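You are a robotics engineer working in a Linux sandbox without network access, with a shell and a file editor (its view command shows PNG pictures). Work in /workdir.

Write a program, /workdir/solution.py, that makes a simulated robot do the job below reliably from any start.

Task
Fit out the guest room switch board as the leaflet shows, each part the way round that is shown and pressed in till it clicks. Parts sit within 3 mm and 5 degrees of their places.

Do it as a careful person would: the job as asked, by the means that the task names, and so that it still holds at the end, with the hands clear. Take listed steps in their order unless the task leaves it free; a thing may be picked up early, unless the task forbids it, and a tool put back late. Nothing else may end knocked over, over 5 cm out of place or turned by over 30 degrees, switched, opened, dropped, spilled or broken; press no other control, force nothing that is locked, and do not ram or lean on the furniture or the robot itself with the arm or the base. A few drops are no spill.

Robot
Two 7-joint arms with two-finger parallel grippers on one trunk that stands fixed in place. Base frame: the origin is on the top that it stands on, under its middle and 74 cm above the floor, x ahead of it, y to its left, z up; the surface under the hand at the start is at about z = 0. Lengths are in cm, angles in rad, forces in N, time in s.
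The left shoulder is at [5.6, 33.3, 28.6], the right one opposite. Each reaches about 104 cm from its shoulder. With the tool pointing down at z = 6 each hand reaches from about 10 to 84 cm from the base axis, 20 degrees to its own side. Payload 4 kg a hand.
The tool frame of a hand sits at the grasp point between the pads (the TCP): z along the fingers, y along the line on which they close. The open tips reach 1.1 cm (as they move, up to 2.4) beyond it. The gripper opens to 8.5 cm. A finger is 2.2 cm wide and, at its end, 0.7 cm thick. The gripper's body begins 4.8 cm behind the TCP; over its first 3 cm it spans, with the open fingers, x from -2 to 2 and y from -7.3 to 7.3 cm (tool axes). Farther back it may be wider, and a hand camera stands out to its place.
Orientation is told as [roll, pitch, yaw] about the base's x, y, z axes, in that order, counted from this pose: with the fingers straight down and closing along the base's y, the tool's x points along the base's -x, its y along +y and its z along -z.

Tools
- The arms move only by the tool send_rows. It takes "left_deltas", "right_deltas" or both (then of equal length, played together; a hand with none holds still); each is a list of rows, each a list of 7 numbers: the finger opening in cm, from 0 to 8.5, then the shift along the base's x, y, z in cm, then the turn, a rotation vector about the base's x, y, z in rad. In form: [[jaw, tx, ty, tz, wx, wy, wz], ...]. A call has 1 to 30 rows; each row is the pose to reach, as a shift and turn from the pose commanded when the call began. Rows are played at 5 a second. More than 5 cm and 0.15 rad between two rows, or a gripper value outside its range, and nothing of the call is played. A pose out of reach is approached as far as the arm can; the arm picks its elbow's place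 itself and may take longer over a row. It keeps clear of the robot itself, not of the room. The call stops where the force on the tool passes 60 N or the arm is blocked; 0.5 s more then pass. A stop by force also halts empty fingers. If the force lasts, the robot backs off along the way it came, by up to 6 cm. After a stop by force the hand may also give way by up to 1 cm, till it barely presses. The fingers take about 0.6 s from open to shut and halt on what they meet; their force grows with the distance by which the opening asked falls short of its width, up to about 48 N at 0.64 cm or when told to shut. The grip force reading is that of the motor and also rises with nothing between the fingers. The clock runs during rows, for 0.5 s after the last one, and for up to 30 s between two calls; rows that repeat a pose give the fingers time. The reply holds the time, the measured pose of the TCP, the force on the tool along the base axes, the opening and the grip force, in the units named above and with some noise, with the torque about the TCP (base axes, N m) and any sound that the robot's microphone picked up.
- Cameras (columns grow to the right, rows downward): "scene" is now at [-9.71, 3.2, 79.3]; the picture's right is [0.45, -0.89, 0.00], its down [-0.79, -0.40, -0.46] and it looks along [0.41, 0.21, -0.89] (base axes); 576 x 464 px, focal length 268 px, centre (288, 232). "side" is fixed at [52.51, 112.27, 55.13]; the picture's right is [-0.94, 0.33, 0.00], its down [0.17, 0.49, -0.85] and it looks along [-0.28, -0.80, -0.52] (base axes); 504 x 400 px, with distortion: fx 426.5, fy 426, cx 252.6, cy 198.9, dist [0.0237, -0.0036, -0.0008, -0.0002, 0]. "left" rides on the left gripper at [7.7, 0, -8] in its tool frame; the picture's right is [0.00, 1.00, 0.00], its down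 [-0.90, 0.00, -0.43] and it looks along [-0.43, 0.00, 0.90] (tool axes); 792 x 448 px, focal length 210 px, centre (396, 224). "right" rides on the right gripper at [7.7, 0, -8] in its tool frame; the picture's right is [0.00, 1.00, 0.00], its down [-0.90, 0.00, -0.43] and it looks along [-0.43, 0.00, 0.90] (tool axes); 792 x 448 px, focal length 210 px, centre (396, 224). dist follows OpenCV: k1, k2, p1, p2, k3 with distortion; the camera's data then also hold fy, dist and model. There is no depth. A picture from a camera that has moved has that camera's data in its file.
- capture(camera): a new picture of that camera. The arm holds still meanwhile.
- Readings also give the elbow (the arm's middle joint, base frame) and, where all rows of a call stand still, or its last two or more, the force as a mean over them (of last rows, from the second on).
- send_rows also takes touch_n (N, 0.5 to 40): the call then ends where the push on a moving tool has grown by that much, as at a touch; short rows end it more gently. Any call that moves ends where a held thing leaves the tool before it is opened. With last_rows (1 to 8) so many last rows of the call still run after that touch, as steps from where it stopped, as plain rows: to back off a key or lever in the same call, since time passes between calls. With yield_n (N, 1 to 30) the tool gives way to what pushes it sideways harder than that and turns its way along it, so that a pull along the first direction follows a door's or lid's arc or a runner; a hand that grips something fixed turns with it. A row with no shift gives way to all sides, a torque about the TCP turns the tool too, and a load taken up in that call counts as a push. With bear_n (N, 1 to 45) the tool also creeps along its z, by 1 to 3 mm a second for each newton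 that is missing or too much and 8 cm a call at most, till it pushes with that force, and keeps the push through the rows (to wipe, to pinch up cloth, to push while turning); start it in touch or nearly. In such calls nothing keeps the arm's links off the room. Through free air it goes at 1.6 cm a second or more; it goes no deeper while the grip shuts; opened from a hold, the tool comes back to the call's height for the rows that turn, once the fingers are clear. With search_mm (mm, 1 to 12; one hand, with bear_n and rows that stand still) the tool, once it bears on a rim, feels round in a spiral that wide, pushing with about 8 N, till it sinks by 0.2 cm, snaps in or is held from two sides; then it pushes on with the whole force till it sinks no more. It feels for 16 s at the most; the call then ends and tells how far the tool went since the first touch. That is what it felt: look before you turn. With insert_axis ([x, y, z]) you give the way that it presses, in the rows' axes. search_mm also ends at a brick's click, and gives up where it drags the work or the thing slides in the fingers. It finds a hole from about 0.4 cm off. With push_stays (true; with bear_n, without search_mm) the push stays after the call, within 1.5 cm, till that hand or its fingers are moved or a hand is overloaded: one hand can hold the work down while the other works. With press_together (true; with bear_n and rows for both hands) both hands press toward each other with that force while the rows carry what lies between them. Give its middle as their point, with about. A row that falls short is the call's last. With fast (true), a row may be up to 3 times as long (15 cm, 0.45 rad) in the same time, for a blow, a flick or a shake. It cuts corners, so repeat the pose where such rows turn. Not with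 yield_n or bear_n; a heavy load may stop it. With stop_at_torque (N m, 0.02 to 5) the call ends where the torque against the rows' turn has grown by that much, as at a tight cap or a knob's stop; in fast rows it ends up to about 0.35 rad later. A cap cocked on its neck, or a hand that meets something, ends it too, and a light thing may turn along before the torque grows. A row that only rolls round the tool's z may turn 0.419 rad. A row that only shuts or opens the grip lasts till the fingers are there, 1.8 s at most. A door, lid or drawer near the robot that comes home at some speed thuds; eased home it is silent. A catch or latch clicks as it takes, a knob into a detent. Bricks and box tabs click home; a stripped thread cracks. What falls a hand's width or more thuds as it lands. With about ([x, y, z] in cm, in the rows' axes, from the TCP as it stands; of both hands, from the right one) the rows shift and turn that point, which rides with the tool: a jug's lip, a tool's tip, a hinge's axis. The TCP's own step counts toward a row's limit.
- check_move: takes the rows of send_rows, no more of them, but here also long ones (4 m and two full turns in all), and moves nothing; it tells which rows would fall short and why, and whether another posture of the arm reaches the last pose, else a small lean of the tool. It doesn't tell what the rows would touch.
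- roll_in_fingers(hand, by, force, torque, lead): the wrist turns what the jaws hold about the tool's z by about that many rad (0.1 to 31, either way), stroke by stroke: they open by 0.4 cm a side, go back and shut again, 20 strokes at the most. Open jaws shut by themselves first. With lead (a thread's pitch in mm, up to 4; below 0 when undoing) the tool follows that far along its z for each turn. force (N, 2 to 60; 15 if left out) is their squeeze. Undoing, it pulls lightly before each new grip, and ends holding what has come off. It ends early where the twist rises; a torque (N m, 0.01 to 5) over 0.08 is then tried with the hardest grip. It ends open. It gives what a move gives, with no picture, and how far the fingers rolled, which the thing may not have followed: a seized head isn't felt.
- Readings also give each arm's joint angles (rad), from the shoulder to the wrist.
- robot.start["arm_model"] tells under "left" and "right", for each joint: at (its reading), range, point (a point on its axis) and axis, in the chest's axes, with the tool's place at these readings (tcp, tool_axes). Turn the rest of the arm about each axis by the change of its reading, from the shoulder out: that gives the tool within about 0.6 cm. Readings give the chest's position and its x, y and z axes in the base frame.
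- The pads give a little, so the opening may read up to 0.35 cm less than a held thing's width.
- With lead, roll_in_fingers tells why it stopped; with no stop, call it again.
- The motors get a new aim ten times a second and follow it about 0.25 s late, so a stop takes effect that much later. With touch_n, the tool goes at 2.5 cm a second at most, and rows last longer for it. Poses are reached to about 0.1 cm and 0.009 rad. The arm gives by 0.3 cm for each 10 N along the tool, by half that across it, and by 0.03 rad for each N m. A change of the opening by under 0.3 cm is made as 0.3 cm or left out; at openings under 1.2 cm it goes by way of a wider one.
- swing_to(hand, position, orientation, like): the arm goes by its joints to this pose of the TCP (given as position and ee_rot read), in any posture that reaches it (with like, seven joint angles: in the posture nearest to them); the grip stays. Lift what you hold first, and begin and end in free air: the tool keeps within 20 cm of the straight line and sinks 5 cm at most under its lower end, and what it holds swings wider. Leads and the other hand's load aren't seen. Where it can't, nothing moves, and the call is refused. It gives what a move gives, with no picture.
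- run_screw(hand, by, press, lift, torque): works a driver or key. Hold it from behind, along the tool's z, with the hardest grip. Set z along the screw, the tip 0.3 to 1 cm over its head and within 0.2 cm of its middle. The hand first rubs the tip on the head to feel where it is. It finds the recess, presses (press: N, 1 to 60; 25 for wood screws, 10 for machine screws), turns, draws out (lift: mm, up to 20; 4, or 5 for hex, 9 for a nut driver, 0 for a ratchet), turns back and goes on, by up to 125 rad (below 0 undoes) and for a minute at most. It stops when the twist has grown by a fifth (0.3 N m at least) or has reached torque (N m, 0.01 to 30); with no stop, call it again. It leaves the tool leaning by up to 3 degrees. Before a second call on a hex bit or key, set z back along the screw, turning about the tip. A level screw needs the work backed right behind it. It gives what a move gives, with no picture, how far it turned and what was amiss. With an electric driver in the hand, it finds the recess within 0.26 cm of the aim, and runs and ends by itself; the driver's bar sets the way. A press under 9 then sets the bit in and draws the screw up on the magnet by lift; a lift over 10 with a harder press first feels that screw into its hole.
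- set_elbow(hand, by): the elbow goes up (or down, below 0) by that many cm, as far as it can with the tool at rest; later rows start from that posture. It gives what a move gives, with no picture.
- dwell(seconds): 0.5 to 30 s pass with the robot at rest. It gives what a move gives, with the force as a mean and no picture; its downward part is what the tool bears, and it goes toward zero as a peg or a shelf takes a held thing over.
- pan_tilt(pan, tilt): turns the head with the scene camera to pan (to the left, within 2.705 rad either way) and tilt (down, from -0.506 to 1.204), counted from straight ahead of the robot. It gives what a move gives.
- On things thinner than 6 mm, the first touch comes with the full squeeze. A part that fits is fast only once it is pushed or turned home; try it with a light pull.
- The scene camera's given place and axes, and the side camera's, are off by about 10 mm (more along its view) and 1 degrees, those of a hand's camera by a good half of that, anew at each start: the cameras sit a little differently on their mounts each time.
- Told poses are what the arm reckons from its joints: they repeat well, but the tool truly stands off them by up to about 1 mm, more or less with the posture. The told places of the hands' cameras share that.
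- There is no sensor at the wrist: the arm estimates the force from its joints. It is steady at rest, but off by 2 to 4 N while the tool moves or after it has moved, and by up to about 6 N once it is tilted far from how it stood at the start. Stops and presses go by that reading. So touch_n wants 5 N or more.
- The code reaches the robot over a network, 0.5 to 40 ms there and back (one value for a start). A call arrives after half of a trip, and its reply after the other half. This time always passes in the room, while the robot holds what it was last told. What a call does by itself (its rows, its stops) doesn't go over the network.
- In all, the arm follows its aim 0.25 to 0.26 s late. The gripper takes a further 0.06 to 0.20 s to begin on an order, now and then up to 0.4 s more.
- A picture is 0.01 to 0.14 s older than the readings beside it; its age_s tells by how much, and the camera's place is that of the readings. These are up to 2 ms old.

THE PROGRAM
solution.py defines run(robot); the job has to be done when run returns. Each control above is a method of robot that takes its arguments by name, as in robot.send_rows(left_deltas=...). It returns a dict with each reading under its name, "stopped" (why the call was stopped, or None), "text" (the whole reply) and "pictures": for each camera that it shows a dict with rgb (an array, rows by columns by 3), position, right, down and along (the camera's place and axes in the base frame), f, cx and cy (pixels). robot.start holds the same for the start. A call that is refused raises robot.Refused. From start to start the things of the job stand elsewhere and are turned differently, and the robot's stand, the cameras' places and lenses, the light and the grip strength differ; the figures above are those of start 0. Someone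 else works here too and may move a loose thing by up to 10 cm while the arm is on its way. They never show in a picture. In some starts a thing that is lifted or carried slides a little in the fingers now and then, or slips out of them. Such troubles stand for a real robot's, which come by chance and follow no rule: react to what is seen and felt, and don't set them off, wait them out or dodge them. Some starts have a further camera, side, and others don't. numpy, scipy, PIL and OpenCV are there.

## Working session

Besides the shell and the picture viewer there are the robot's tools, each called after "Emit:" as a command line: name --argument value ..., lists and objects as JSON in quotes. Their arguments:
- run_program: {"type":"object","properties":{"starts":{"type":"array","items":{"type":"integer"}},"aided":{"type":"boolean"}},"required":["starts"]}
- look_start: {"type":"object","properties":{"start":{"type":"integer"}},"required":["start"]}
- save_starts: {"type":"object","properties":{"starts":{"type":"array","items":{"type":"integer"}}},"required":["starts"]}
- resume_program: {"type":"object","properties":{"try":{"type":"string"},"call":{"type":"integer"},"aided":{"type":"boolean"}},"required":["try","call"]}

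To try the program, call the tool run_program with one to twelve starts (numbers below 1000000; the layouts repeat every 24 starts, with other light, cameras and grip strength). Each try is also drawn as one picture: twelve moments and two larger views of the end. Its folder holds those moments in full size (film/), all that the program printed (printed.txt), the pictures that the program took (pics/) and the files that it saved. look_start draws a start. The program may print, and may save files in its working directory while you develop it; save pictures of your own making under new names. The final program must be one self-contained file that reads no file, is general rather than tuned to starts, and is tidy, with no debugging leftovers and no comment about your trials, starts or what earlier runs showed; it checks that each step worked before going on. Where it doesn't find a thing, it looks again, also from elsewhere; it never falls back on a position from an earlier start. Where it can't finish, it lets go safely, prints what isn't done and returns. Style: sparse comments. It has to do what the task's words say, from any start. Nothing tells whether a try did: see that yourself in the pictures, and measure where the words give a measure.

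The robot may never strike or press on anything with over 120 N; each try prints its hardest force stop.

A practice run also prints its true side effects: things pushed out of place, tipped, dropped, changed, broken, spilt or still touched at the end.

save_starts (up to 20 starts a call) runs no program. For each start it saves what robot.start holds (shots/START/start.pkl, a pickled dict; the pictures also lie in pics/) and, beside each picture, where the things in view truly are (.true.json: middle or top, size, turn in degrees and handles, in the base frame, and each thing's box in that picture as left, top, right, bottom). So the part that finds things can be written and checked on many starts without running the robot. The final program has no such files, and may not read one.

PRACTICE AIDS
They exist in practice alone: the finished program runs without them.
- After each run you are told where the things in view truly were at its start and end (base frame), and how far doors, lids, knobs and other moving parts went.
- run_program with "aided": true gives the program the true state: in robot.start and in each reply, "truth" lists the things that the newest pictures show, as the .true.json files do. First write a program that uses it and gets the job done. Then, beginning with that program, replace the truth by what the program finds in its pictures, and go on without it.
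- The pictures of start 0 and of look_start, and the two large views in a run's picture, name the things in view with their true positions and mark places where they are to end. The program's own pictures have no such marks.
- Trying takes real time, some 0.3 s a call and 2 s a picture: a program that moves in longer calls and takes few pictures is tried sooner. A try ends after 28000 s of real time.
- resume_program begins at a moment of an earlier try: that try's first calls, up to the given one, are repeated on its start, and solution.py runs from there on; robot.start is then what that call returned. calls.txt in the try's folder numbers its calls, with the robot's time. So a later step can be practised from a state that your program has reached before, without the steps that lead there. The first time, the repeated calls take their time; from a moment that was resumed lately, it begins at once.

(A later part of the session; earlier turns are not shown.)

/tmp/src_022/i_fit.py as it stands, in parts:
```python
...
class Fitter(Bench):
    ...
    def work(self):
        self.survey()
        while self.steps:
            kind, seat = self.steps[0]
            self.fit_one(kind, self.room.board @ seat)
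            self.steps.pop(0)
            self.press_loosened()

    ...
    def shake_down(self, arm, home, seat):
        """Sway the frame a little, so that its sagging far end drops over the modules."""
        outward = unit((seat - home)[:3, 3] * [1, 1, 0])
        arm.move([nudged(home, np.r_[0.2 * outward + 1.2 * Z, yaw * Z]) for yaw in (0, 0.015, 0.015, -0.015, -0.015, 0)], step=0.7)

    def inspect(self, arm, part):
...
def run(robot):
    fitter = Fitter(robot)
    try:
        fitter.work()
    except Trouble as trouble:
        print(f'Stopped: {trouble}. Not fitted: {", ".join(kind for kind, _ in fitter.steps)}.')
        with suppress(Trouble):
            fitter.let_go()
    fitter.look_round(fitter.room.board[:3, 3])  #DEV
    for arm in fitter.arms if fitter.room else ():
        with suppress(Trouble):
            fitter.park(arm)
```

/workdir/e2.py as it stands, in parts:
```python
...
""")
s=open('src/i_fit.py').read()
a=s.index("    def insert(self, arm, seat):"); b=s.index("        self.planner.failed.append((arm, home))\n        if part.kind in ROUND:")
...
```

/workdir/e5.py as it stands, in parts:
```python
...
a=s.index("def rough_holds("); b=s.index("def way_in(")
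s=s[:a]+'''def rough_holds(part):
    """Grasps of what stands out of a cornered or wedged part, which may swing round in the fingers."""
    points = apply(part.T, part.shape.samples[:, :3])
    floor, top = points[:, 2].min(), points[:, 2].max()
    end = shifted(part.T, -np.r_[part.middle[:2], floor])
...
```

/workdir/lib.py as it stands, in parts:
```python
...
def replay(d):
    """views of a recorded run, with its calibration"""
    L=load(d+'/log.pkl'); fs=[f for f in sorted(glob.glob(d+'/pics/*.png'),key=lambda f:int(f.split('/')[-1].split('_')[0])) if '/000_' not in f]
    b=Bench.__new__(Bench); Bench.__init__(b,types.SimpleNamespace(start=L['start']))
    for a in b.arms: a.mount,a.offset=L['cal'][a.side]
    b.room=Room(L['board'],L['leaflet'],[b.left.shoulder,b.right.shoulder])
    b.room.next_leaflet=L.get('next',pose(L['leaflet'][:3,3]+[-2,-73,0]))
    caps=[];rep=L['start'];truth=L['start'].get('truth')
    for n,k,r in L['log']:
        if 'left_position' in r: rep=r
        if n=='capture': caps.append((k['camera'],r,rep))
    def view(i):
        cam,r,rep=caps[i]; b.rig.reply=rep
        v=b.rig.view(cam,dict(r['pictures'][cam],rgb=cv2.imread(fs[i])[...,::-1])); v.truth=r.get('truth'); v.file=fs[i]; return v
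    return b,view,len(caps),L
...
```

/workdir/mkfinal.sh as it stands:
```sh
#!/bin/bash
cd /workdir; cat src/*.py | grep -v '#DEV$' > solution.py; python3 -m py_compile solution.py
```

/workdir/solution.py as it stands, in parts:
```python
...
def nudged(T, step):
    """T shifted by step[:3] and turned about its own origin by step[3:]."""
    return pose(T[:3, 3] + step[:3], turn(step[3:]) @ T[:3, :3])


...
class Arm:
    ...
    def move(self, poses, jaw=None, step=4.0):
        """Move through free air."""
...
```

```bash
cd /workdir && (python3 -m pyflakes solution.py 2>&1 | head); grep -n 'LOG\|_S\b\|#DEV\|open(\|pickle\|truth' solution.py; awk 'length > 120 {print FILENAME": "FNR": "length}' solution.py; python3 - <<'E'
import ast, re, collections
s=open('solution.py').read(); t=ast.parse(s)
words=collections.Counter(re.findall(r'[A-Za-z_]\w*', s))
for n in ast.walk(t):
    if isinstance(n,(ast.FunctionDef,ast.ClassDef)) and words[n.name]<2: print('unused def',n.name)
    if isinstance(n,ast.FunctionDef):
        st={x.id for x in ast.walk(n) if isinstance(x,ast.Name) and isinstance(x.ctx,ast.Store)}|{a.arg for a in n.args.args}
        ld={x.id for x in ast.walk(n) if isinstance(x,ast.Name) and isinstance(x.ctx,ast.Load)}
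        u=st-ld-{'_','self'}
        if u: print(n.name,u)
for n in t.body:
    if isinstance(n,ast.Assign):
        for x in ast.walk(n.targets[0]):
            if isinstance(x,ast.Name) and words[x.id]<2: print('unused const',x.id)
at=collections.Counter(); 
for n in ast.walk(t):
    if isinstance(n,ast.Attribute): at[n.attr,isinstance(n.ctx,ast.Store)]+=1
print([a for (a,st) in at if st and not at[a,False]])
E
```

```text
python3.13: No module named pyflakes
solution.py: 1947: 131
unused def run
[]
```

```bash
cd /workdir && python3 - <<'E'
p='src/i_fit.py'; s=open(p).read()
old="""        arm.move([nudged(home, np.r_[0.2 * outward + 1.2 * Z, yaw * Z]) for yaw in (0, 0.015, 0.015, -0.015, -0.015, 0)], step=0.7)
"""
new="""        yaws = 0, 0.015, 0.015, -0.015, -0.015, 0
        arm.move([nudged(home, np.r_[0.2 * outward + 1.2 * Z, yaw * Z]) for yaw in yaws], step=0.7)
"""
if old in s: s=s.replace(old,new)
old2="""        fitter.work()
    except Trouble as trouble:
"""
new2="""        fitter.work()
    except Exception as trouble:
"""
if old2 in s: s=s.replace(old2,new2)
open(p,'w').write(s)
E
./mkfinal.sh; diff -r src /tmp/src_022; awk 'length > 120' solution.py | wc -l; tail -14 solution.py; rm -rf /tmp/src_023; cp -r src /tmp/src_023; md5sum solution.py
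```

```text
diff -r src/i_fit.py /tmp/src_022/i_fit.py
284,285c284
<         yaws = 0, 0.015, 0.015, -0.015, -0.015, 0
<         arm.move([nudged(home, np.r_[0.2 * outward + 1.2 * Z, yaw * Z]) for yaw in yaws], step=0.7)
---
>         arm.move([nudged(home, np.r_[0.2 * outward + 1.2 * Z, yaw * Z]) for yaw in (0, 0.015, 0.015, -0.015, -0.015, 0)], step=0.7)
335c334
<     except Exception as trouble:
---
>     except Trouble as trouble:
0
        self.rig.pops = self.rig.clicks - len(self.room.fitted)


def run(robot):
    fitter = Fitter(robot)
    try:
        fitter.work()
    except Exception as trouble:
        print(f'Stopped: {trouble}. Not fitted: {", ".join(kind for kind, _ in fitter.steps)}.')
        with suppress(Trouble):
            fitter.let_go()
    for arm in fitter.arms if fitter.room else ():
        with suppress(Trouble):
            fitter.park(arm)
e3c683db26d24ec38295fe2c23edd8a5  solution.py
```

Emit:
run_program --starts '[52,54,55,56,57,58]'

```text
start 52: the program ran to its end; ended at 753 s after 636 calls; force stops 0; side effects: none; picture: runs/023_start52/film.png
truly, at the start (base frame, cm): neon indicator middle [35.4, 78.9, 1.2], turned 118.0 degrees; rocker switch middle [50.2, 71.3, 1.4], turned -116.0 degrees; rocker switch middle [19.3, 37.1, 1.4], turned -78.0 degrees; rocker switch middle [23.6, 62.1, 1.4], turned -110.0 degrees; rocker switch middle [37.8, 54.6, 1.4], turned -163.0 degrees; rocker switch middle [6.5, 72.4, 1.4], turned 159.0 degrees; rocker switch middle [37.4, 70.8, 1.4], turned 150.0 degrees; rocker switch middle [12.4, 45.5, 1.4], turned 176.0 degrees; rocker switch middle [48.5, 64.6, 1.4], turned -161.0 degrees; grey fuse holder middle [27.1, 55.0, 1.4], turned -50.0 degrees; fan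 regulator middle [46.3, 35.7, 1.8], turned -7.0 degrees; blue chime switch middle [7.2, 50.1, 1.4], turned 32.0 degrees; three-pin outlet middle [47.6, 47.4, 1.4], turned -124.0 degrees; black aerial outlet middle [19.3, 68.8, 1.4], turned -120.0 degrees; three-pin outlet middle [45.1, 25.0, 1.4], turned 4.0 degrees; brown fan knob middle [17.0, 24.3, 0.7], turned 134.0 degrees
truly, at the end (base frame, cm): neon indicator middle [33.7, 41.8, 3.7], turned 90.0 degrees; rocker switch middle [33.6, 34.4, 3.4], turned -90.0 degrees; rocker switch middle [33.7, 39.3, 3.4], turned -90.0 degrees; rocker switch middle [33.6, 29.5, 3.4], turned -90.0 degrees; rocker switch middle [33.6, 24.6, 3.4], turned -90.0 degrees; rocker switch middle [33.6, 32.0, 3.4], turned -90.0 degrees; rocker switch middle [33.6, 27.1, 3.4], turned -90.0 degrees; rocker switch middle [33.7, 36.9, 3.4], turned -90.0 degrees; rocker switch middle [33.6, 22.2, 3.4], turned -90.0 degrees; grey fuse holder middle [26.4, 41.8, 3.4], turned -90.0 degrees; fan regulator middle [26.4, 38.1, 3.8], turned -90.0 degrees; blue chime switch middle [26.4, 34.4, 3.4], turned -90.0 degrees; three-pin outlet middle [26.4, 23.4, 3.4], turned -90.0 degrees; black aerial outlet middle [26.4, 27.1, 3.4], turned 90.0 degrees; three-pin outlet middle [26.4, 30.8, 3.4], turned -90.0 degrees; brown fan knob middle [26.4, 38.1, 5.5], turned 16.0 degrees

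start 54: the program ran to its end; ended at 867 s after 689 calls; force stops 0; side effects: none; picture: runs/023_start54/film.png
truly, at the start (base frame, cm): neon indicator middle [32.5, 50.5, 1.2], turned 163.0 degrees; rocker switch middle [52.9, 55.1, 1.4], turned -112.0 degrees; rocker switch middle [28.6, 42.2, 1.4], turned 83.0 degrees; rocker switch middle [18.2, 34.7, 1.4], turned 105.0 degrees; rocker switch middle [12.1, 23.8, 1.4], turned -140.0 degrees; rocker switch middle [45.1, 23.8, 1.4], turned 25.0 degrees; rocker switch middle [49.3, 63.3, 1.4], turned -11.0 degrees; rocker switch middle [12.1, 39.9, 1.4], turned -162.0 degrees; rocker switch middle [7.4, 62.5, 1.4], turned 65.0 degrees; grey fuse holder middle [36.5, 41.5, 1.4], turned 58.0 degrees; fan regulator middle [43.4, 10.4, 1.8], turned 150.0 degrees; blue chime switch middle [19.6, 47.7, 1.4], turned 66.0 degrees; three-pin outlet middle [42.1, 30.6, 1.4], turned -88.0 degrees; black aerial outlet middle [41.5, 48.1, 1.4], turned 118.0 degrees; three-pin outlet middle [19.0, 21.5, 1.4], turned -154.0 degrees; brown fan knob middle [13.5, 4.4, 0.7], turned 115.0 degrees
truly, at the end (base frame, cm): neon indicator middle [33.6, 31.8, 3.7], turned 90.0 degrees; rocker switch middle [33.6, 14.6, 3.4], turned -90.0 degrees; rocker switch middle [33.6, 22.0, 3.4], turned -90.0 degrees; rocker switch middle [33.6, 29.3, 3.4], turned -90.0 degrees; rocker switch middle [33.6, 26.9, 3.4], turned -90.0 degrees; rocker switch middle [33.6, 19.5, 3.4], turned -90.0 degrees; rocker switch middle [33.6, 12.2, 3.4], turned -90.0 degrees; rocker switch middle [33.6, 24.4, 3.4], turned -90.0 degrees; rocker switch middle [33.6, 17.1, 3.4], turned -90.0 degrees; grey fuse holder middle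 [26.4, 31.8, 3.4], turned 90.0 degrees; fan regulator middle [26.4, 28.1, 3.8], turned -90.0 degrees; blue chime switch middle [26.4, 24.4, 3.4], turned -89.0 degrees; three-pin outlet middle [26.4, 13.4, 3.4], turned -90.0 degrees; black aerial outlet middle [26.4, 17.1, 3.4], turned 90.0 degrees; three-pin outlet middle [26.4, 20.8, 3.4], turned -90.0 degrees; brown fan knob middle [26.4, 28.1, 5.5], turned 85.0 degrees

start 55: the program ran to its end; ended at 915 s after 711 calls; force stops 0; side effects: none; picture: runs/023_start55/film.png
truly, at the start (base frame, cm): neon indicator middle [26.0, 46.7, 1.2], turned -32.0 degrees; rocker switch middle [35.9, 44.3, 1.4], turned -161.0 degrees; rocker switch middle [28.2, 71.1, 1.4], turned -43.0 degrees; rocker switch middle [17.0, 40.5, 1.4], turned -122.0 degrees; rocker switch middle [17.1, 49.7, 1.4], turned 129.0 degrees; rocker switch middle [35.0, 50.8, 1.4], turned -55.0 degrees; rocker switch middle [43.4, 47.9, 1.4], turned 147.0 degrees; rocker switch middle [9.2, 56.5, 1.4], turned -96.0 degrees; rocker switch middle [18.2, 59.2, 1.4], turned -21.0 degrees; grey fuse holder middle [31.2, 63.7, 1.4], turned 28.0 degrees; fan regulator middle [44.5, 35.5, 1.8], turned -175.0 degrees; blue chime switch middle [50.1, 65.8, 1.4], turned 164.0 degrees; three-pin outlet middle [47.6, 57.2, 1.4], turned 26.0 degrees; black aerial outlet middle [15.6, 26.9, 1.4], turned 113.0 degrees; three-pin outlet middle [43.7, 19.5, 1.4], turned -41.0 degrees; brown fan knob middle [36.9, 3.7, 0.7], turned -3.0 degrees
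truly, at the end (base frame, cm): neon indicator middle [33.7, 36.8, 3.7], turned -90.0 degrees; rocker switch middle [33.6, 31.9, 3.4], turned -90.0 degrees; rocker switch middle [33.6, 24.5, 3.4], turned -90.0 degrees; rocker switch middle [33.7, 34.3, 3.4], turned -90.0 degrees; rocker switch middle [33.7, 29.4, 3.4], turned -90.0 degrees; rocker switch middle [33.6, 17.2, 3.4], turned -90.0 degrees; rocker switch middle [33.6, 19.6, 3.4], turned -90.0 degrees; rocker switch middle [33.6, 22.1, 3.4], turned -90.0 degrees; rocker switch middle [33.6, 27.0, 3.4], turned -90.0 degrees; grey fuse holder middle [26.5, 36.8, 3.4], turned 90.0 degrees; fan regulator middle [26.4, 33.1, 3.8], turned -90.0 degrees; blue chime switch middle [26.4, 29.4, 3.4], turned -90.0 degrees; three-pin outlet middle [26.4, 18.4, 3.4], turned -90.0 degrees; black aerial outlet middle [26.4, 22.1, 3.4], turned 90.0 degrees; three-pin outlet middle [26.4, 25.8, 3.4], turned -90.0 degrees; brown fan knob middle [26.4, 33.1, 5.5], turned 26.0 degrees
rocker: the fingers did not close on it
aerial: stopped in row 1 (right hand): the held thing left the tool; the commanded pose is now the measured one

start 56: the program ran to its end; ended at 961 s after 703 calls; force stops 0; side effects: none; picture: runs/023_start56/film.png
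truly, at the start (base frame, cm): neon indicator middle [20.2, 56.7, 1.2], turned -19.0 degrees; rocker switch middle [33.1, 59.0, 1.4], turned -134.0 degrees; rocker switch middle [15.0, 38.6, 1.4], turned -6.0 degrees; rocker switch middle [24.2, 42.1, 1.4], turned 92.0 degrees; rocker switch middle [40.2, 60.3, 1.4], turned 74.0 degrees; rocker switch middle [38.8, 41.5, 1.4], turned 120.0 degrees; rocker switch middle [52.6, 68.4, 1.4], turned -7.0 degrees; rocker switch middle [43.5, 25.2, 1.4], turned 70.0 degrees; rocker switch middle [14.4, 28.9, 1.4], turned -29.0 degrees; grey fuse holder middle [35.2, 52.9, 1.4], turned -118.0 degrees; fan regulator middle [40.0, 6.7, 1.8], turned 173.0 degrees; blue chime switch middle [26.5, 51.0, 1.4], turned -161.0 degrees; three-pin outlet middle [45.9, 33.2, 1.4], turned 148.0 degrees; black aerial outlet middle [50.4, 55.8, 1.4], turned -179.0 degrees; three-pin outlet middle [46.7, 18.2, 1.4], turned 84.0 degrees; brown fan knob middle [19.7, 13.2, 0.7], turned 47.0 degrees
truly, at the end (base frame, cm): neon indicator middle [33.6, 31.8, 3.7], turned -90.0 degrees; rocker switch middle [33.6, 19.5, 3.4], turned -90.0 degrees; rocker switch middle [33.6, 29.3, 3.4], turned -90.0 degrees; rocker switch middle [33.6, 26.9, 3.4], turned -90.0 degrees; rocker switch middle [33.6, 17.1, 3.4], turned -90.0 degrees; rocker switch middle [33.6, 14.6, 3.4], turned -90.0 degrees; rocker switch middle [33.6, 22.0, 3.4], turned -90.0 degrees; rocker switch middle [33.6, 12.2, 3.5], turned -90.0 degrees; rocker switch middle [33.6, 24.4, 3.4], turned -90.0 degrees; grey fuse holder middle [26.4, 31.8, 3.4], turned 90.0 degrees; fan regulator middle [26.4, 28.1, 3.8], turned -90.0 degrees; blue chime switch middle [26.4, 24.4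, 3.4], turned -90.0 degrees; three-pin outlet middle [26.4, 13.4, 3.4], turned -90.0 degrees; black aerial outlet middle [26.4, 17.1, 3.4], turned -90.0 degrees; three-pin outlet middle [26.4, 20.8, 3.4], turned -90.0 degrees; brown fan knob middle [26.4, 28.1, 5.5], turned 107.0 degrees
regulator: stopped in row 5 (right hand): the held thing left the tool; the commanded pose is now the measured one

start 57: the program ran to its end; ended at 807 s after 677 calls; force stops 0; side effects: none; picture: runs/023_start57/film.png
truly, at the start (base frame, cm): neon indicator middle [28.8, 56.8, 1.2], turned 8.0 degrees; rocker switch middle [26.5, 67.4, 1.4], turned -66.0 degrees; rocker switch middle [46.8, 59.0, 1.4], turned -155.0 degrees; rocker switch middle [7.6, 43.3, 1.4], turned -51.0 degrees; rocker switch middle [46.7, 72.0, 1.4], turned -124.0 degrees; rocker switch middle [38.8, 49.7, 1.4], turned -14.0 degrees; rocker switch middle [21.7, 49.9, 1.4], turned 14.0 degrees; rocker switch middle [22.0, 80.5, 1.4], turned -19.0 degrees; rocker switch middle [34.4, 59.7, 1.4], turned -88.0 degrees; grey fuse holder middle [19.0, 66.6, 1.4], turned 59.0 degrees; fan regulator middle [41.0, 33.7, 1.8], turned -107.0 degrees; blue chime switch middle [14.5, 43.9, 1.4], turned -164.0 degrees; three-pin outlet middle [45.5, 44.6, 1.4], turned 96.0 degrees; black aerial outlet middle [10.9, 62.3, 1.4], turned 173.0 degrees; three-pin outlet middle [46.5, 25.8, 1.4], turned -150.0 degrees; brown fan knob middle [15.2, 29.8, 0.7], turned -1.0 degrees
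truly, at the end (base frame, cm): neon indicator middle [33.7, 41.8, 3.7], turned -90.0 degrees; rocker switch middle [33.6, 24.6, 3.4], turned -90.0 degrees; rocker switch middle [33.6, 22.2, 3.4], turned -90.0 degrees; rocker switch middle [33.7, 39.3, 3.4], turned -90.0 degrees; rocker switch middle [33.6, 32.0, 3.4], turned -90.0 degrees; rocker switch middle [33.7, 34.4, 3.4], turned -90.0 degrees; rocker switch middle [33.7, 36.9, 3.4], turned -90.0 degrees; rocker switch middle [33.6, 29.5, 3.4], turned -90.0 degrees; rocker switch middle [33.6, 27.1, 3.4], turned -90.0 degrees; grey fuse holder middle [26.5, 41.8, 3.4], turned 90.0 degrees; fan regulator middle [26.4, 38.1, 3.8], turned -90.0 degrees; blue chime switch middle [26.4, 34.4, 3.4], turned -90.0 degrees; three-pin outlet middle [26.4, 23.4, 3.4], turned -90.0 degrees; black aerial outlet middle [26.4, 27.1, 3.4], turned 90.0 degrees; three-pin outlet middle [26.4, 30.8, 3.4], turned -90.0 degrees; brown fan knob middle [26.4, 38.1, 5.5], turned 1.0 degrees
regulator: stopped in row 9 (left hand): the held thing left the tool; the commanded pose is now the measured one

start 58: the program ran to its end; ended at 863 s after 687 calls; force stops 0; side effects: none; picture: runs/023_start58/film.png
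truly, at the start (base frame, cm): neon indicator middle [38.6, 59.9, 1.2], turned 113.0 degrees; rocker switch middle [11.9, 66.2, 1.4], turned 157.0 degrees; rocker switch middle [11.5, 80.6, 1.4], turned -117.0 degrees; rocker switch middle [49.2, 61.7, 1.4], turned 41.0 degrees; rocker switch middle [31.8, 68.2, 1.4], turned 5.0 degrees; rocker switch middle [7.7, 48.8, 1.4], turned 167.0 degrees; rocker switch middle [19.2, 37.9, 1.4], turned -81.0 degrees; rocker switch middle [12.4, 41.9, 1.4], turned 117.0 degrees; rocker switch middle [44.3, 72.5, 1.4], turned -131.0 degrees; grey fuse holder middle [30.0, 55.9, 1.4], turned -129.0 degrees; fan regulator middle [44.0, 30.6, 1.8], turned 49.0 degrees; blue chime switch middle [30.5, 79.9, 1.4], turned -34.0 degrees; three-pin outlet middle [40.8, 42.2, 1.4], turned 26.0 degrees; black aerial outlet middle [46.3, 51.7, 1.4], turned 10.0 degrees; three-pin outlet middle [49.2, 2.5, 1.4], turned 92.0 degrees; brown fan knob middle [39.8, 12.8, 0.7], turned 24.0 degrees
truly, at the end (base frame, cm): neon indicator middle [33.7, 41.8, 3.7], turned 90.0 degrees; rocker switch middle [33.6, 24.6, 3.4], turned -90.0 degrees; rocker switch middle [33.6, 22.2, 3.4], turned -90.0 degrees; rocker switch middle [33.6, 27.1, 3.4], turned -90.0 degrees; rocker switch middle [33.7, 32.0, 3.4], turned -90.0 degrees; rocker switch middle [33.7, 34.4, 3.4], turned -90.0 degrees; rocker switch middle [33.6, 36.9, 3.4], turned -90.0 degrees; rocker switch middle [33.7, 39.3, 3.4], turned -90.0 degrees; rocker switch middle [33.7, 29.5, 3.4], turned -90.0 degrees; grey fuse holder middle [26.5, 41.8, 3.4], turned -90.0 degrees; fan regulator middle [26.4, 38.1, 3.8], turned -90.0 degrees; blue chime switch middle [26.5, 34.4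, 3.4], turned -90.0 degrees; three-pin outlet middle [26.4, 23.4, 3.4], turned -90.0 degrees; black aerial outlet middle [26.4, 27.1, 3.4], turned 90.0 degrees; three-pin outlet middle [26.4, 30.8, 3.4], turned -90.0 degrees; brown fan knob middle [26.4, 38.1, 5.5], turned 84.0 degrees
rocker: stopped in row 15 (left hand): the held thing left the tool; the commanded pose is now the measured one
```

```bash
cd /workdir; ls runs/023_start52 runs/023_start52/film; ls runs/023_start52/pics | tail -4; tail -3 runs/023_start52/calls.txt | cut -c1-250; for d in runs/023_*; do echo $d snaps $(grep -c snap $d/calls.txt) pops $(grep -c 'pop' $d/calls.txt) thuds $(grep -c thud $d/calls.txt); done; python3 -c "
from PIL import Image; import glob
for f in sorted(glob.glob('runs/023_start52/film/*.png'))[-4:]+['runs/023_start52/film.png']: print(f, Image.open(f).size)"
```

```text
runs/023_start52:
calls.txt
film
film.png
pics
printed.txt
solution.py

runs/023_start52/film:
00_0s.png
01_28s.png
02_65s.png
03_103s.png
04_133s.png
05_171s.png
06_249s.png
07_308s.png
08_383s.png
09_473s.png
10_648s.png
11_753s.png
636_right.json
636_right.png
639_right.json
639_right.png
634 748.0 s send_rows
635 748.0 s check_move
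636 752.7 s send_rows
runs/023_start52 snaps 0 pops 0 thuds 0
runs/023_start54 snaps 0 pops 0 thuds 0
runs/023_start55 snaps 0 pops 0 thuds 0
runs/023_start56 snaps 0 pops 0 thuds 0
runs/023_start57 snaps 0 pops 0 thuds 0
runs/023_start58 snaps 0 pops 0 thuds 0
runs/023_start52/film/08_383s.png (640, 400)
runs/023_start52/film/09_473s.png (640, 400)
runs/023_start52/film/10_648s.png (640, 400)
runs/023_start52/film/11_753s.png (640, 400)
runs/023_start52/film.png (1280, 1000)
```

View /workdir/runs/023_start56/film.png

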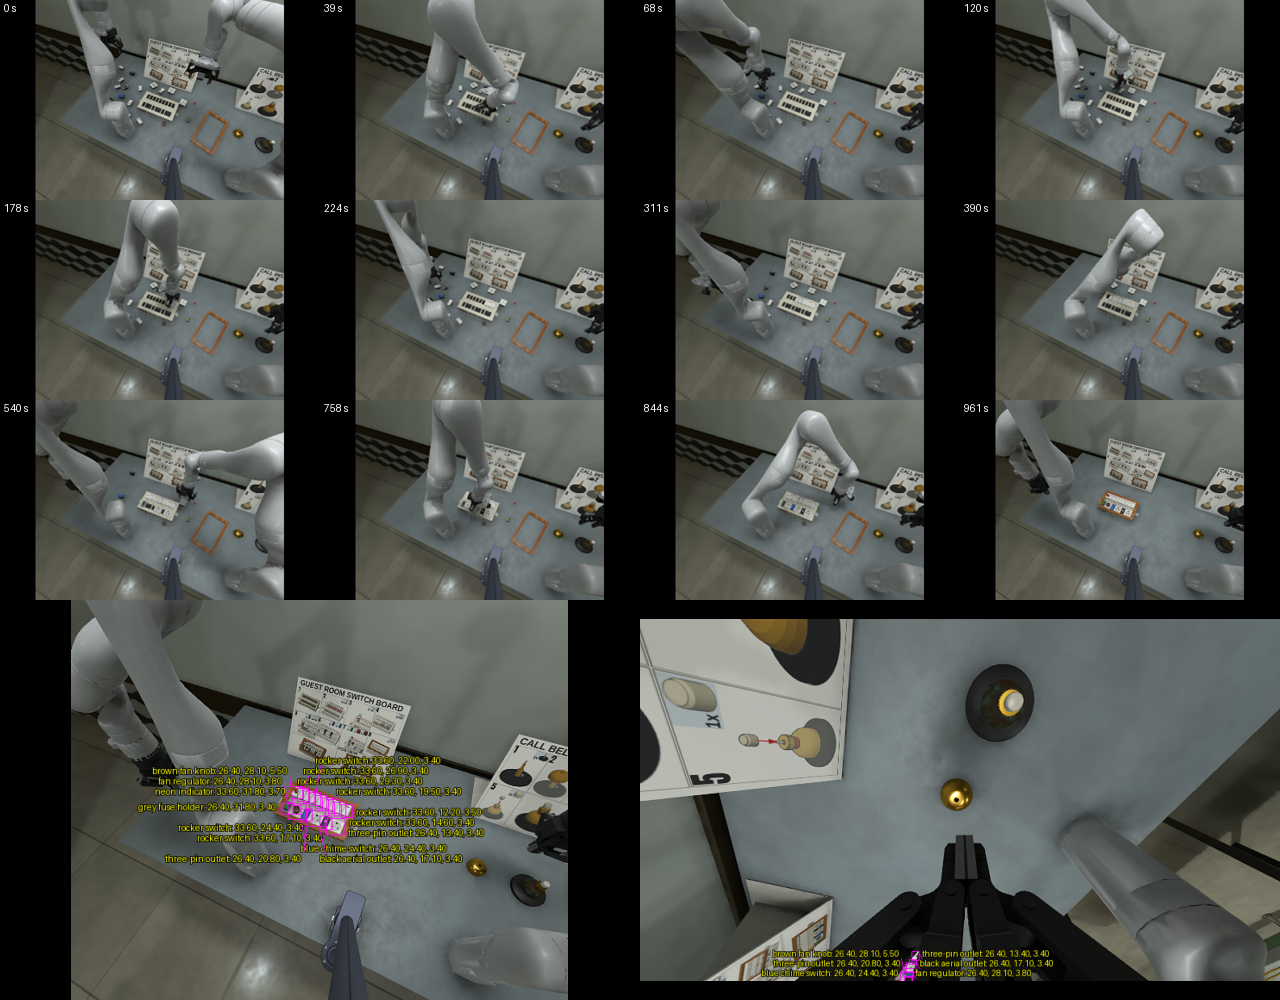

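```bash
cd /workdir && ls runs/023_start56/pics | grep png | tail -8; cat $(ls runs/023_start56/pics/*.json | tail -1) | head -c 700; echo; cat > fin2.py <<'E'
import sys, glob, json, numpy as np, cv2
tiles=[]
for d in sorted(glob.glob(f'runs/{sys.argv[1]}_*')):
    im=cv2.imread(sorted(glob.glob(d+'/film/*.png'))[-1])
    f=im.astype(float)+10
    wood=(f[...,2]/f[...,1]>1.35)&(f[...,1]/f[...,0]>1.3)&(f[...,2]>70)
    wood[:150]=0; wood[290:]=0; wood[:,:220]=0; wood[:,400:]=0
    n,l,st,c=cv2.connectedComponentsWithStats(cv2.dilate(wood.astype(np.uint8),np.ones((7,7),np.uint8)))
    i=1+st[1:,4].argmax(); x,y=int(st[i,0]+st[i,2]/2),int(st[i,1]+st[i,3]/2)
    a=cv2.resize(im[y-40:y+40,x-55:x+55],(440,320),interpolation=cv2.INTER_CUBIC)
    b=np.zeros((320,440,3),np.uint8)
    for p in sorted(glob.glob(d+'/pics/*.png'),key=lambda s:int(s.split('/')[-1].split('_')[0]))[::-1][:12]:
        q=cv2.imread(p); f=cv2.GaussianBlur(q,(0,0),1).astype(float)+10
        g=((f[...,1]/f[...,2]>1.4)&(f[...,1]/f[...,0]>1.25)).astype(np.uint8)
        r=((f[...,2]/f[...,1]>1.8)&(f[...,0]/f[...,1]>0.8)).astype(np.uint8)
        if g.sum()>600 and r.sum()>80:
            cy,cx=(np.median(np.argwhere(g),0)+np.median(np.argwhere(r),0))/2
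            x0=int(np.clip(cx-165,0,q.shape[1]-330)); y0=int(np.clip(cy-120,0,q.shape[0]-240))
            b=cv2.resize(q[y0:y0+240,x0:x0+330],(440,320),interpolation=cv2.INTER_CUBIC); break
    cv2.putText(a,d.split('start')[1],(5,25),0,0.9,(0,255,255),2)
    tiles.append(np.hstack([a,b]))
if len(tiles)%2: tiles.append(tiles[0]*0)
cv2.imwrite('v/a.png',np.vstack([np.hstack(tiles[i:i+2]) for i in range(0,len(tiles),2)]))
E
python3 fin2.py 023
```

```text
666_left.png
674_left.png
679_right.png
682_right.png
686_right.png
699_right.png
708_left.png
711_left.png
{"position": [37.41, -26.48, 10.66], "right": [-0.9706, 0.2407, -0.0012], "down": [0.2164, 0.875, 0.4332], "along": [0.1053, 0.4202, -0.9013], "f": 210.4, "cx": 396.0, "cy": 224.0, "age_s": 0.085}
```

View /workdir/v/a.png

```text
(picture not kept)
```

```bash
cd /workdir && md5sum solution.py runs/023_start52/solution.py; ls runs | tail -3
```

```text
e3c683db26d24ec38295fe2c23edd8a5  solution.py
e3c683db26d24ec38295fe2c23edd8a5  runs/023_start52/solution.py
023_start56
023_start57
023_start58
```

Emit:
run_program --starts '[59,60,61,62,63,64]'

```text
start 59: the program ran to its end; ended at 770 s after 608 calls; force stops 0; side effects: none; picture: runs/024_start59/film.png
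truly, at the start (base frame, cm): neon indicator middle [40.2, 43.7, 1.2], turned -18.0 degrees; rocker switch middle [18.9, 49.6, 1.4], turned 145.0 degrees; rocker switch middle [27.0, 61.3, 1.4], turned -134.0 degrees; rocker switch middle [26.6, 85.5, 1.4], turned -10.0 degrees; rocker switch middle [14.6, 77.9, 1.4], turned -153.0 degrees; rocker switch middle [44.3, 56.0, 1.4], turned 173.0 degrees; rocker switch middle [3.7, 53.8, 1.4], turned 96.0 degrees; rocker switch middle [29.1, 53.1, 1.4], turned -53.0 degrees; rocker switch middle [43.7, 34.4, 1.4], turned 164.0 degrees; grey fuse holder middle [21.1, 67.3, 1.4], turned -99.0 degrees; fan regulator middle [41.8, 63.6, 1.8], turned -49.0 degrees; blue chime switch middle [37.4, 73.9, 1.4], turned 0.0 degrees; three-pin outlet middle [18.1, 41.1, 1.4], turned 12.0 degrees; black aerial outlet middle [51.2, 69.8, 1.4], turned 180.0 degrees; three-pin outlet middle [46.0, 20.5, 1.4], turned -78.0 degrees; brown fan knob middle [5.4, 22.7, 0.7], turned 171.0 degrees
truly, at the end (base frame, cm): neon indicator middle [33.7, 41.8, 3.7], turned -90.0 degrees; rocker switch middle [33.6, 39.3, 3.4], turned -91.0 degrees; rocker switch middle [33.6, 29.5, 3.4], turned -90.0 degrees; rocker switch middle [33.6, 34.4, 3.4], turned -90.0 degrees; rocker switch middle [33.6, 32.0, 3.4], turned -90.0 degrees; rocker switch middle [33.6, 24.6, 3.4], turned -90.0 degrees; rocker switch middle [33.7, 36.9, 3.4], turned -90.0 degrees; rocker switch middle [33.6, 27.1, 3.4], turned -90.0 degrees; rocker switch middle [33.6, 22.2, 3.4], turned -90.0 degrees; grey fuse holder middle [26.5, 41.8, 3.4], turned -90.0 degrees; fan regulator middle [26.4, 38.1, 3.8], turned -90.0 degrees; blue chime switch middle [26.4, 34.4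, 3.4], turned -90.0 degrees; three-pin outlet middle [26.4, 23.4, 3.4], turned -90.0 degrees; black aerial outlet middle [26.4, 27.1, 3.4], turned 90.0 degrees; three-pin outlet middle [26.4, 30.8, 3.4], turned -90.0 degrees; brown fan knob middle [26.4, 38.1, 5.5], turned 170.0 degrees

start 60: the program ran to its end; ended at 837 s after 653 calls; force stops 0; side effects: none; picture: runs/024_start60/film.png
truly, at the start (base frame, cm): neon indicator middle [38.2, 50.2, 1.2], turned -165.0 degrees; rocker switch middle [18.8, 71.6, 1.4], turned -116.0 degrees; rocker switch middle [24.7, 54.2, 1.4], turned 117.0 degrees; rocker switch middle [15.4, 61.0, 1.4], turned -149.0 degrees; rocker switch middle [36.7, 68.4, 1.4], turned 123.0 degrees; rocker switch middle [10.7, 46.3, 1.4], turned -8.0 degrees; rocker switch middle [55.7, 68.4, 1.4], turned 30.0 degrees; rocker switch middle [45.9, 73.5, 1.4], turned -71.0 degrees; rocker switch middle [35.9, 76.5, 1.4], turned -167.0 degrees; grey fuse holder middle [44.7, 33.2, 1.4], turned 120.0 degrees; fan regulator middle [45.8, 21.2, 1.8], turned -90.0 degrees; blue chime switch middle [56.7, 61.9, 1.4], turned 58.0 degrees; three-pin outlet middle [43.7, 59.8, 1.4], turned 161.0 degrees; black aerial outlet middle [46.5, 52.2, 1.4], turned 16.0 degrees; three-pin outlet middle [14.1, 13.0, 1.4], turned -152.0 degrees; brown fan knob middle [20.1, 44.8, 0.7], turned -45.0 degrees
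truly, at the end (base frame, cm): neon indicator middle [33.6, 41.8, 3.7], turned 90.0 degrees; rocker switch middle [33.7, 32.0, 3.4], turned -90.0 degrees; rocker switch middle [33.6, 22.2, 3.4], turned -90.0 degrees; rocker switch middle [33.6, 29.5, 3.4], turned -90.0 degrees; rocker switch middle [33.6, 27.1, 3.4], turned -90.0 degrees; rocker switch middle [33.6, 39.3, 3.4], turned -90.0 degrees; rocker switch middle [33.7, 36.9, 3.4], turned -90.0 degrees; rocker switch middle [33.6, 34.4, 3.4], turned -90.0 degrees; rocker switch middle [33.6, 24.6, 3.4], turned -90.0 degrees; grey fuse holder middle [26.5, 41.8, 3.4], turned 90.0 degrees; fan regulator middle [26.4, 38.1, 3.8], turned -90.0 degrees; blue chime switch middle [26.5, 34.4, 3.4], turned -90.0 degrees; three-pin outlet middle [26.4, 23.4, 3.4], turned -90.0 degrees; black aerial outlet middle [26.4, 27.1, 3.4], turned 90.0 degrees; three-pin outlet middle [26.4, 30.8, 3.4], turned -90.0 degrees; brown fan knob middle [26.4, 38.1, 5.5], turned 15.0 degrees

start 61: the program ran to its end; ended at 919 s after 718 calls; force stops 0; side effects: none; picture: runs/024_start61/film.png
truly, at the start (base frame, cm): neon indicator middle [33.2, 66.0, 1.2], turned -111.0 degrees; rocker switch middle [3.9, 57.0, 1.4], turned -106.0 degrees; rocker switch middle [52.9, 53.3, 1.4], turned -176.0 degrees; rocker switch middle [16.8, 34.3, 1.4], turned -168.0 degrees; rocker switch middle [45.1, 32.5, 1.4], turned -164.0 degrees; rocker switch middle [15.8, 42.4, 1.4], turned -103.0 degrees; rocker switch middle [5.6, 44.3, 1.4], turned -135.0 degrees; rocker switch middle [19.6, 65.7, 1.4], turned -97.0 degrees; rocker switch middle [40.2, 53.6, 1.4], turned 31.0 degrees; grey fuse holder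 middle [31.0, 47.2, 1.4], turned 150.0 degrees; fan regulator middle [8.8, 11.0, 1.8], turned 162.0 degrees; blue chime switch middle [15.3, 55.6, 1.4], turned 126.0 degrees; three-pin outlet middle [42.1, 67.9, 1.4], turned -156.0 degrees; black aerial outlet middle [44.6, 21.0, 1.4], turned -21.0 degrees; three-pin outlet middle [46.2, 41.1, 1.4], turned -175.0 degrees; brown fan knob middle [46.8, 6.7, 0.7], turned -164.0 degrees
truly, at the end (base frame, cm): neon indicator middle [33.7, 31.8, 3.7], turned -90.0 degrees; rocker switch middle [33.6, 17.1, 3.4], turned -90.0 degrees; rocker switch middle [33.6, 19.5, 3.4], turned -90.0 degrees; rocker switch middle [33.6, 24.4, 3.4], turned -90.0 degrees; rocker switch middle [33.6, 12.2, 3.4], turned -90.0 degrees; rocker switch middle [33.6, 22.0, 3.4], turned -90.0 degrees; rocker switch middle [33.6, 26.9, 3.4], turned -90.0 degrees; rocker switch middle [33.7, 29.3, 3.4], turned -90.0 degrees; rocker switch middle [33.6, 14.6, 3.4], turned -90.0 degrees; grey fuse holder middle [26.4, 31.8, 3.4], turned 89.0 degrees; fan regulator middle [26.4, 28.1, 3.8], turned -90.0 degrees; blue chime switch middle [26.4, 24.4, 3.4], turned -90.0 degrees; three-pin outlet middle [26.4, 20.8, 3.4], turned -90.0 degrees; black aerial outlet middle [26.4, 17.1, 3.4], turned 90.0 degrees; three-pin outlet middle [26.4, 13.4, 3.4], turned -90.0 degrees; brown fan knob middle [26.4, 28.1, 5.5], turned 136.0 degrees
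rocker: stopped in row 10 (left hand): the held thing left the tool; the commanded pose is now the measured one
rocker: stopped in row 10 (left hand): the held thing left the tool; the commanded pose is now the measured one
carrier: stopped in row 7 (left hand): the held thing left the tool; the commanded pose is now the measured one

start 62: the program ran to its end; ended at 812 s after 636 calls; force stops 0; side effects: none; picture: runs/024_start62/film.png
truly, at the start (base frame, cm): neon indicator middle [17.8, 56.4, 1.2], turned 18.0 degrees; rocker switch middle [27.2, 58.6, 1.4], turned -122.0 degrees; rocker switch middle [33.3, 51.6, 1.4], turned -165.0 degrees; rocker switch middle [34.0, 40.4, 1.4], turned 113.0 degrees; rocker switch middle [50.8, 69.1, 1.4], turned -163.0 degrees; rocker switch middle [11.5, 40.2, 1.4], turned -118.0 degrees; rocker switch middle [18.1, 47.9, 1.4], turned 50.0 degrees; rocker switch middle [28.1, 45.7, 1.4], turned 8.0 degrees; rocker switch middle [48.5, 59.8, 1.4], turned 121.0 degrees; grey fuse holder middle [23.5, 40.3, 1.4], turned -171.0 degrees; fan regulator middle [56.0, 52.5, 1.8], turned 150.0 degrees; blue chime switch middle [14.7, 26.6, 1.4], turned 98.0 degrees; three-pin outlet middle [43.3, 49.2, 1.4], turned -111.0 degrees; black aerial outlet middle [29.1, 63.9, 1.4], turned 100.0 degrees; three-pin outlet middle [42.2, 14.6, 1.4], turned -176.0 degrees; brown fan knob middle [11.0, 15.3, 0.7], turned 13.0 degrees
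truly, at the end (base frame, cm): neon indicator middle [33.6, 31.8, 3.7], turned 90.0 degrees; rocker switch middle [33.6, 22.0, 3.4], turned -90.0 degrees; rocker switch middle [33.6, 12.2, 3.4], turned -90.0 degrees; rocker switch middle [33.6, 14.6, 3.4], turned -90.0 degrees; rocker switch middle [33.6, 24.4, 3.4], turned -90.0 degrees; rocker switch middle [33.6, 29.3, 3.4], turned -90.0 degrees; rocker switch middle [33.6, 26.9, 3.4], turned -90.0 degrees; rocker switch middle [33.6, 19.5, 3.4], turned -90.0 degrees; rocker switch middle [33.6, 17.1, 3.4], turned -90.0 degrees; grey fuse holder middle [26.4, 31.8, 3.4], turned 90.0 degrees; fan regulator middle [26.4, 28.1, 3.8], turned -90.0 degrees; blue chime switch middle [26.4, 24.4, 3.4], turned -90.0 degrees; three-pin outlet middle [26.4, 13.4, 3.4], turned -90.0 degrees; black aerial outlet middle [26.4, 17.1, 3.4], turned 90.0 degrees; three-pin outlet middle [26.4, 20.8, 3.4], turned -90.0 degrees; brown fan knob middle [26.4, 28.1, 5.5], turned -48.0 degrees

start 63: the program ran to its end; ended at 873 s after 671 calls; force stops 0; side effects: none; picture: runs/024_start63/film.png
truly, at the start (base frame, cm): neon indicator middle [41.9, 75.8, 1.2], turned 164.0 degrees; rocker switch middle [36.2, 54.0, 1.4], turned -168.0 degrees; rocker switch middle [-1.2, 59.2, 1.4], turned 85.0 degrees; rocker switch middle [34.2, 61.2, 1.4], turned -96.0 degrees; rocker switch middle [44.3, 64.1, 1.4], turned 180.0 degrees; rocker switch middle [48.7, 79.9, 1.4], turned 11.0 degrees; rocker switch middle [20.1, 87.7, 1.4], turned -93.0 degrees; rocker switch middle [41.9, 56.7, 1.4], turned 146.0 degrees; rocker switch middle [8.1, 62.4, 1.4], turned 13.0 degrees; grey fuse holder middle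 [19.1, 72.4, 1.4], turned 169.0 degrees; fan regulator middle [24.5, 60.5, 1.8], turned 88.0 degrees; blue chime switch middle [23.7, 78.0, 1.4], turned 92.0 degrees; three-pin outlet middle [34.9, 69.2, 1.4], turned 68.0 degrees; black aerial outlet middle [5.4, 43.2, 1.4], turned 56.0 degrees; three-pin outlet middle [38.0, 34.9, 1.4], turned 8.0 degrees; brown fan knob middle [12.2, 43.8, 0.7], turned -68.0 degrees
truly, at the end (base frame, cm): neon indicator middle [28.7, 46.8, 3.7], turned -90.0 degrees; rocker switch middle [28.6, 34.5, 3.4], turned -90.0 degrees; rocker switch middle [28.6, 44.3, 3.4], turned -90.0 degrees; rocker switch middle [28.6, 27.2, 3.4], turned -90.0 degrees; rocker switch middle [28.6, 32.1, 3.4], turned -90.0 degrees; rocker switch middle [28.7, 41.9, 3.4], turned -90.0 degrees; rocker switch middle [28.7, 39.4, 3.4], turned -90.0 degrees; rocker switch middle [28.6, 29.6, 3.4], turned -90.0 degrees; rocker switch middle [28.6, 37.0, 3.4], turned -90.0 degrees; grey fuse holder middle [21.4, 46.8, 3.4], turned 90.0 degrees; fan regulator middle [21.4, 43.1, 3.8], turned -90.0 degrees; blue chime switch middle [21.5, 39.4, 3.4], turned -90.0 degrees; three-pin outlet middle [21.4, 28.4, 3.4], turned -90.0 degrees; black aerial outlet middle [21.4, 32.1, 3.4], turned -90.0 degrees; three-pin outlet middle [21.4, 35.8, 3.4], turned -90.0 degrees; brown fan knob middle [21.4, 43.1, 5.5], turned -98.0 degrees
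rocker: the fingers did not close on it

start 64: the program ran to its end; ended at 1028 s after 831 calls; force stops 0; side effects: none; picture: runs/024_start64/film.png
truly, at the start (base frame, cm): neon indicator middle [25.1, 68.6, 1.2], turned 51.0 degrees; rocker switch middle [5.0, 68.7, 1.4], turned -29.0 degrees; rocker switch middle [40.0, 58.5, 1.4], turned -41.0 degrees; rocker switch middle [21.2, 44.0, 1.4], turned -3.0 degrees; rocker switch middle [21.9, 61.5, 1.4], turned 102.0 degrees; rocker switch middle [11.9, 47.7, 1.4], turned -34.0 degrees; rocker switch middle [49.1, 78.3, 1.4], turned 162.0 degrees; rocker switch middle [45.0, 67.7, 1.4], turned -72.0 degrees; rocker switch middle [37.0, 49.7, 1.4], turned 25.0 degrees; grey fuse holder middle [29.7, 59.7, 1.4], turned -79.0 degrees; fan regulator middle [46.7, 34.4, 1.8], turned 15.0 degrees; blue chime switch middle [27.1, 47.8, 1.4], turned 28.0 degrees; three-pin outlet middle [45.8, 48.9, 1.4], turned -85.0 degrees; black aerial outlet middle [12.8, 25.2, 1.4], turned 53.0 degrees; three-pin outlet middle [41.1, 15.0, 1.4], turned -137.0 degrees; brown fan knob middle [43.9, 25.5, 0.7], turned 95.0 degrees
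truly, at the end (base frame, cm): neon indicator middle [33.6, 41.8, 3.7], turned 90.0 degrees; rocker switch middle [33.6, 32.0, 3.4], turned -90.0 degrees; rocker switch middle [33.6, 22.2, 3.4], turned -90.0 degrees; rocker switch middle [33.6, 39.4, 3.4], turned -90.0 degrees; rocker switch middle [33.6, 29.6, 3.4], turned -90.0 degrees; rocker switch middle [33.6, 36.9, 3.4], turned -90.0 degrees; rocker switch middle [33.6, 34.5, 3.4], turned -90.0 degrees; rocker switch middle [33.6, 27.1, 3.4], turned -90.0 degrees; rocker switch middle [33.6, 24.6, 3.4], turned -90.0 degrees; grey fuse holder middle [26.4, 41.8, 3.4], turned -90.0 degrees; fan regulator middle [26.4, 38.1, 3.8], turned -90.0 degrees; blue chime switch middle [26.4, 34.5, 3.4], turned -90.0 degrees; three-pin outlet middle [26.4, 23.4, 3.4], turned -90.0 degrees; black aerial outlet middle [26.4, 27.1, 3.4], turned 90.0 degrees; three-pin outlet middle [26.4, 30.8, 3.4], turned -90.0 degrees; brown fan knob middle [26.4, 38.1, 5.5], turned 95.0 degrees
rocker: the fingers did not close on it
aerial: stopped in row 5 (right hand): the held thing left the tool; the commanded pose is now the measured one
aerial: stopped in row 3 (right hand): the held thing left the tool; the commanded pose is now the measured one
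frame: it did not click home
```

```bash
cd /workdir; python3 fin2.py 024; grep -l Stopped runs/02[34]_*/printed.txt; cat runs/024_start64/printed.txt | cut -c1-120; tail -130 runs/024_start64/calls.txt | awk '{printf "%s:%s ", $1, substr($4,1,4)}'; echo; ls runs/024_start64/pics | grep png | sort -n | tail -16 | tr '\n' ' '
```

```text
rocker: the fingers did not close on it
aerial: stopped in row 5 (right hand): the held thing left the tool; the commanded pose is now the measured one
aerial: stopped in row 3 (right hand): the held thing left the tool; the commanded pose is now the measured one
frame: it did not click home
702:set_ 703:send 704:send 705:send 706:send 707:send 708:send 709:send 710:send 711:send 712:send 713:send 714:send 715:send 716:send 717:send 718:send 719:send 720:send 721:send 722:send 723:send 724:chec 725:send 726:chec 727:send 728:send 729:send 730:send 731:send 732:send 733:send 734:send 735:send 736:send 737:send 738:send 739:send 740:send 741:send 742:send 743:send 744:send 745:send 746:send 747:send 748:send 749:send 750:send 751:send 752:send 753:send 754:send 755:chec 756:send 757:chec 758:send 759:capt 760:chec 761:send 762:send 763:capt 764:chec 765:send 766:send 767:send 768:capt 769:chec 770:send 771:capt 772:send 773:send 774:capt 775:send 776:chec 777:send 778:send 779:send 780:send 781:send 782:send 783:send 784:send 785:send 786:chec 787:send 788:capt 789:send 790:send 791:capt 792:send 793:chec 794:send 795:send 796:send 797:send 798:send 799:send 800:send 801:send 802:send 803:send 804:send 805:send 806:chec 807:send 808:chec 809:send 810:send 811:send 812:send 813:send 814:send 815:send 816:send 817:send 818:send 819:send 820:send 821:send 822:send 823:send 824:send 825:send 826:send 827:send 828:chec 829:send 830:chec 831:send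 
700_right.png 704_right.png 713_right.png 718_left.png 721_left.png 725_left.png 737_left.png 744_right.png 747_right.png 811_left.png 815_left.png 821_left.png 824_left.png 827_left.png 841_left.png 844_left.png 
```

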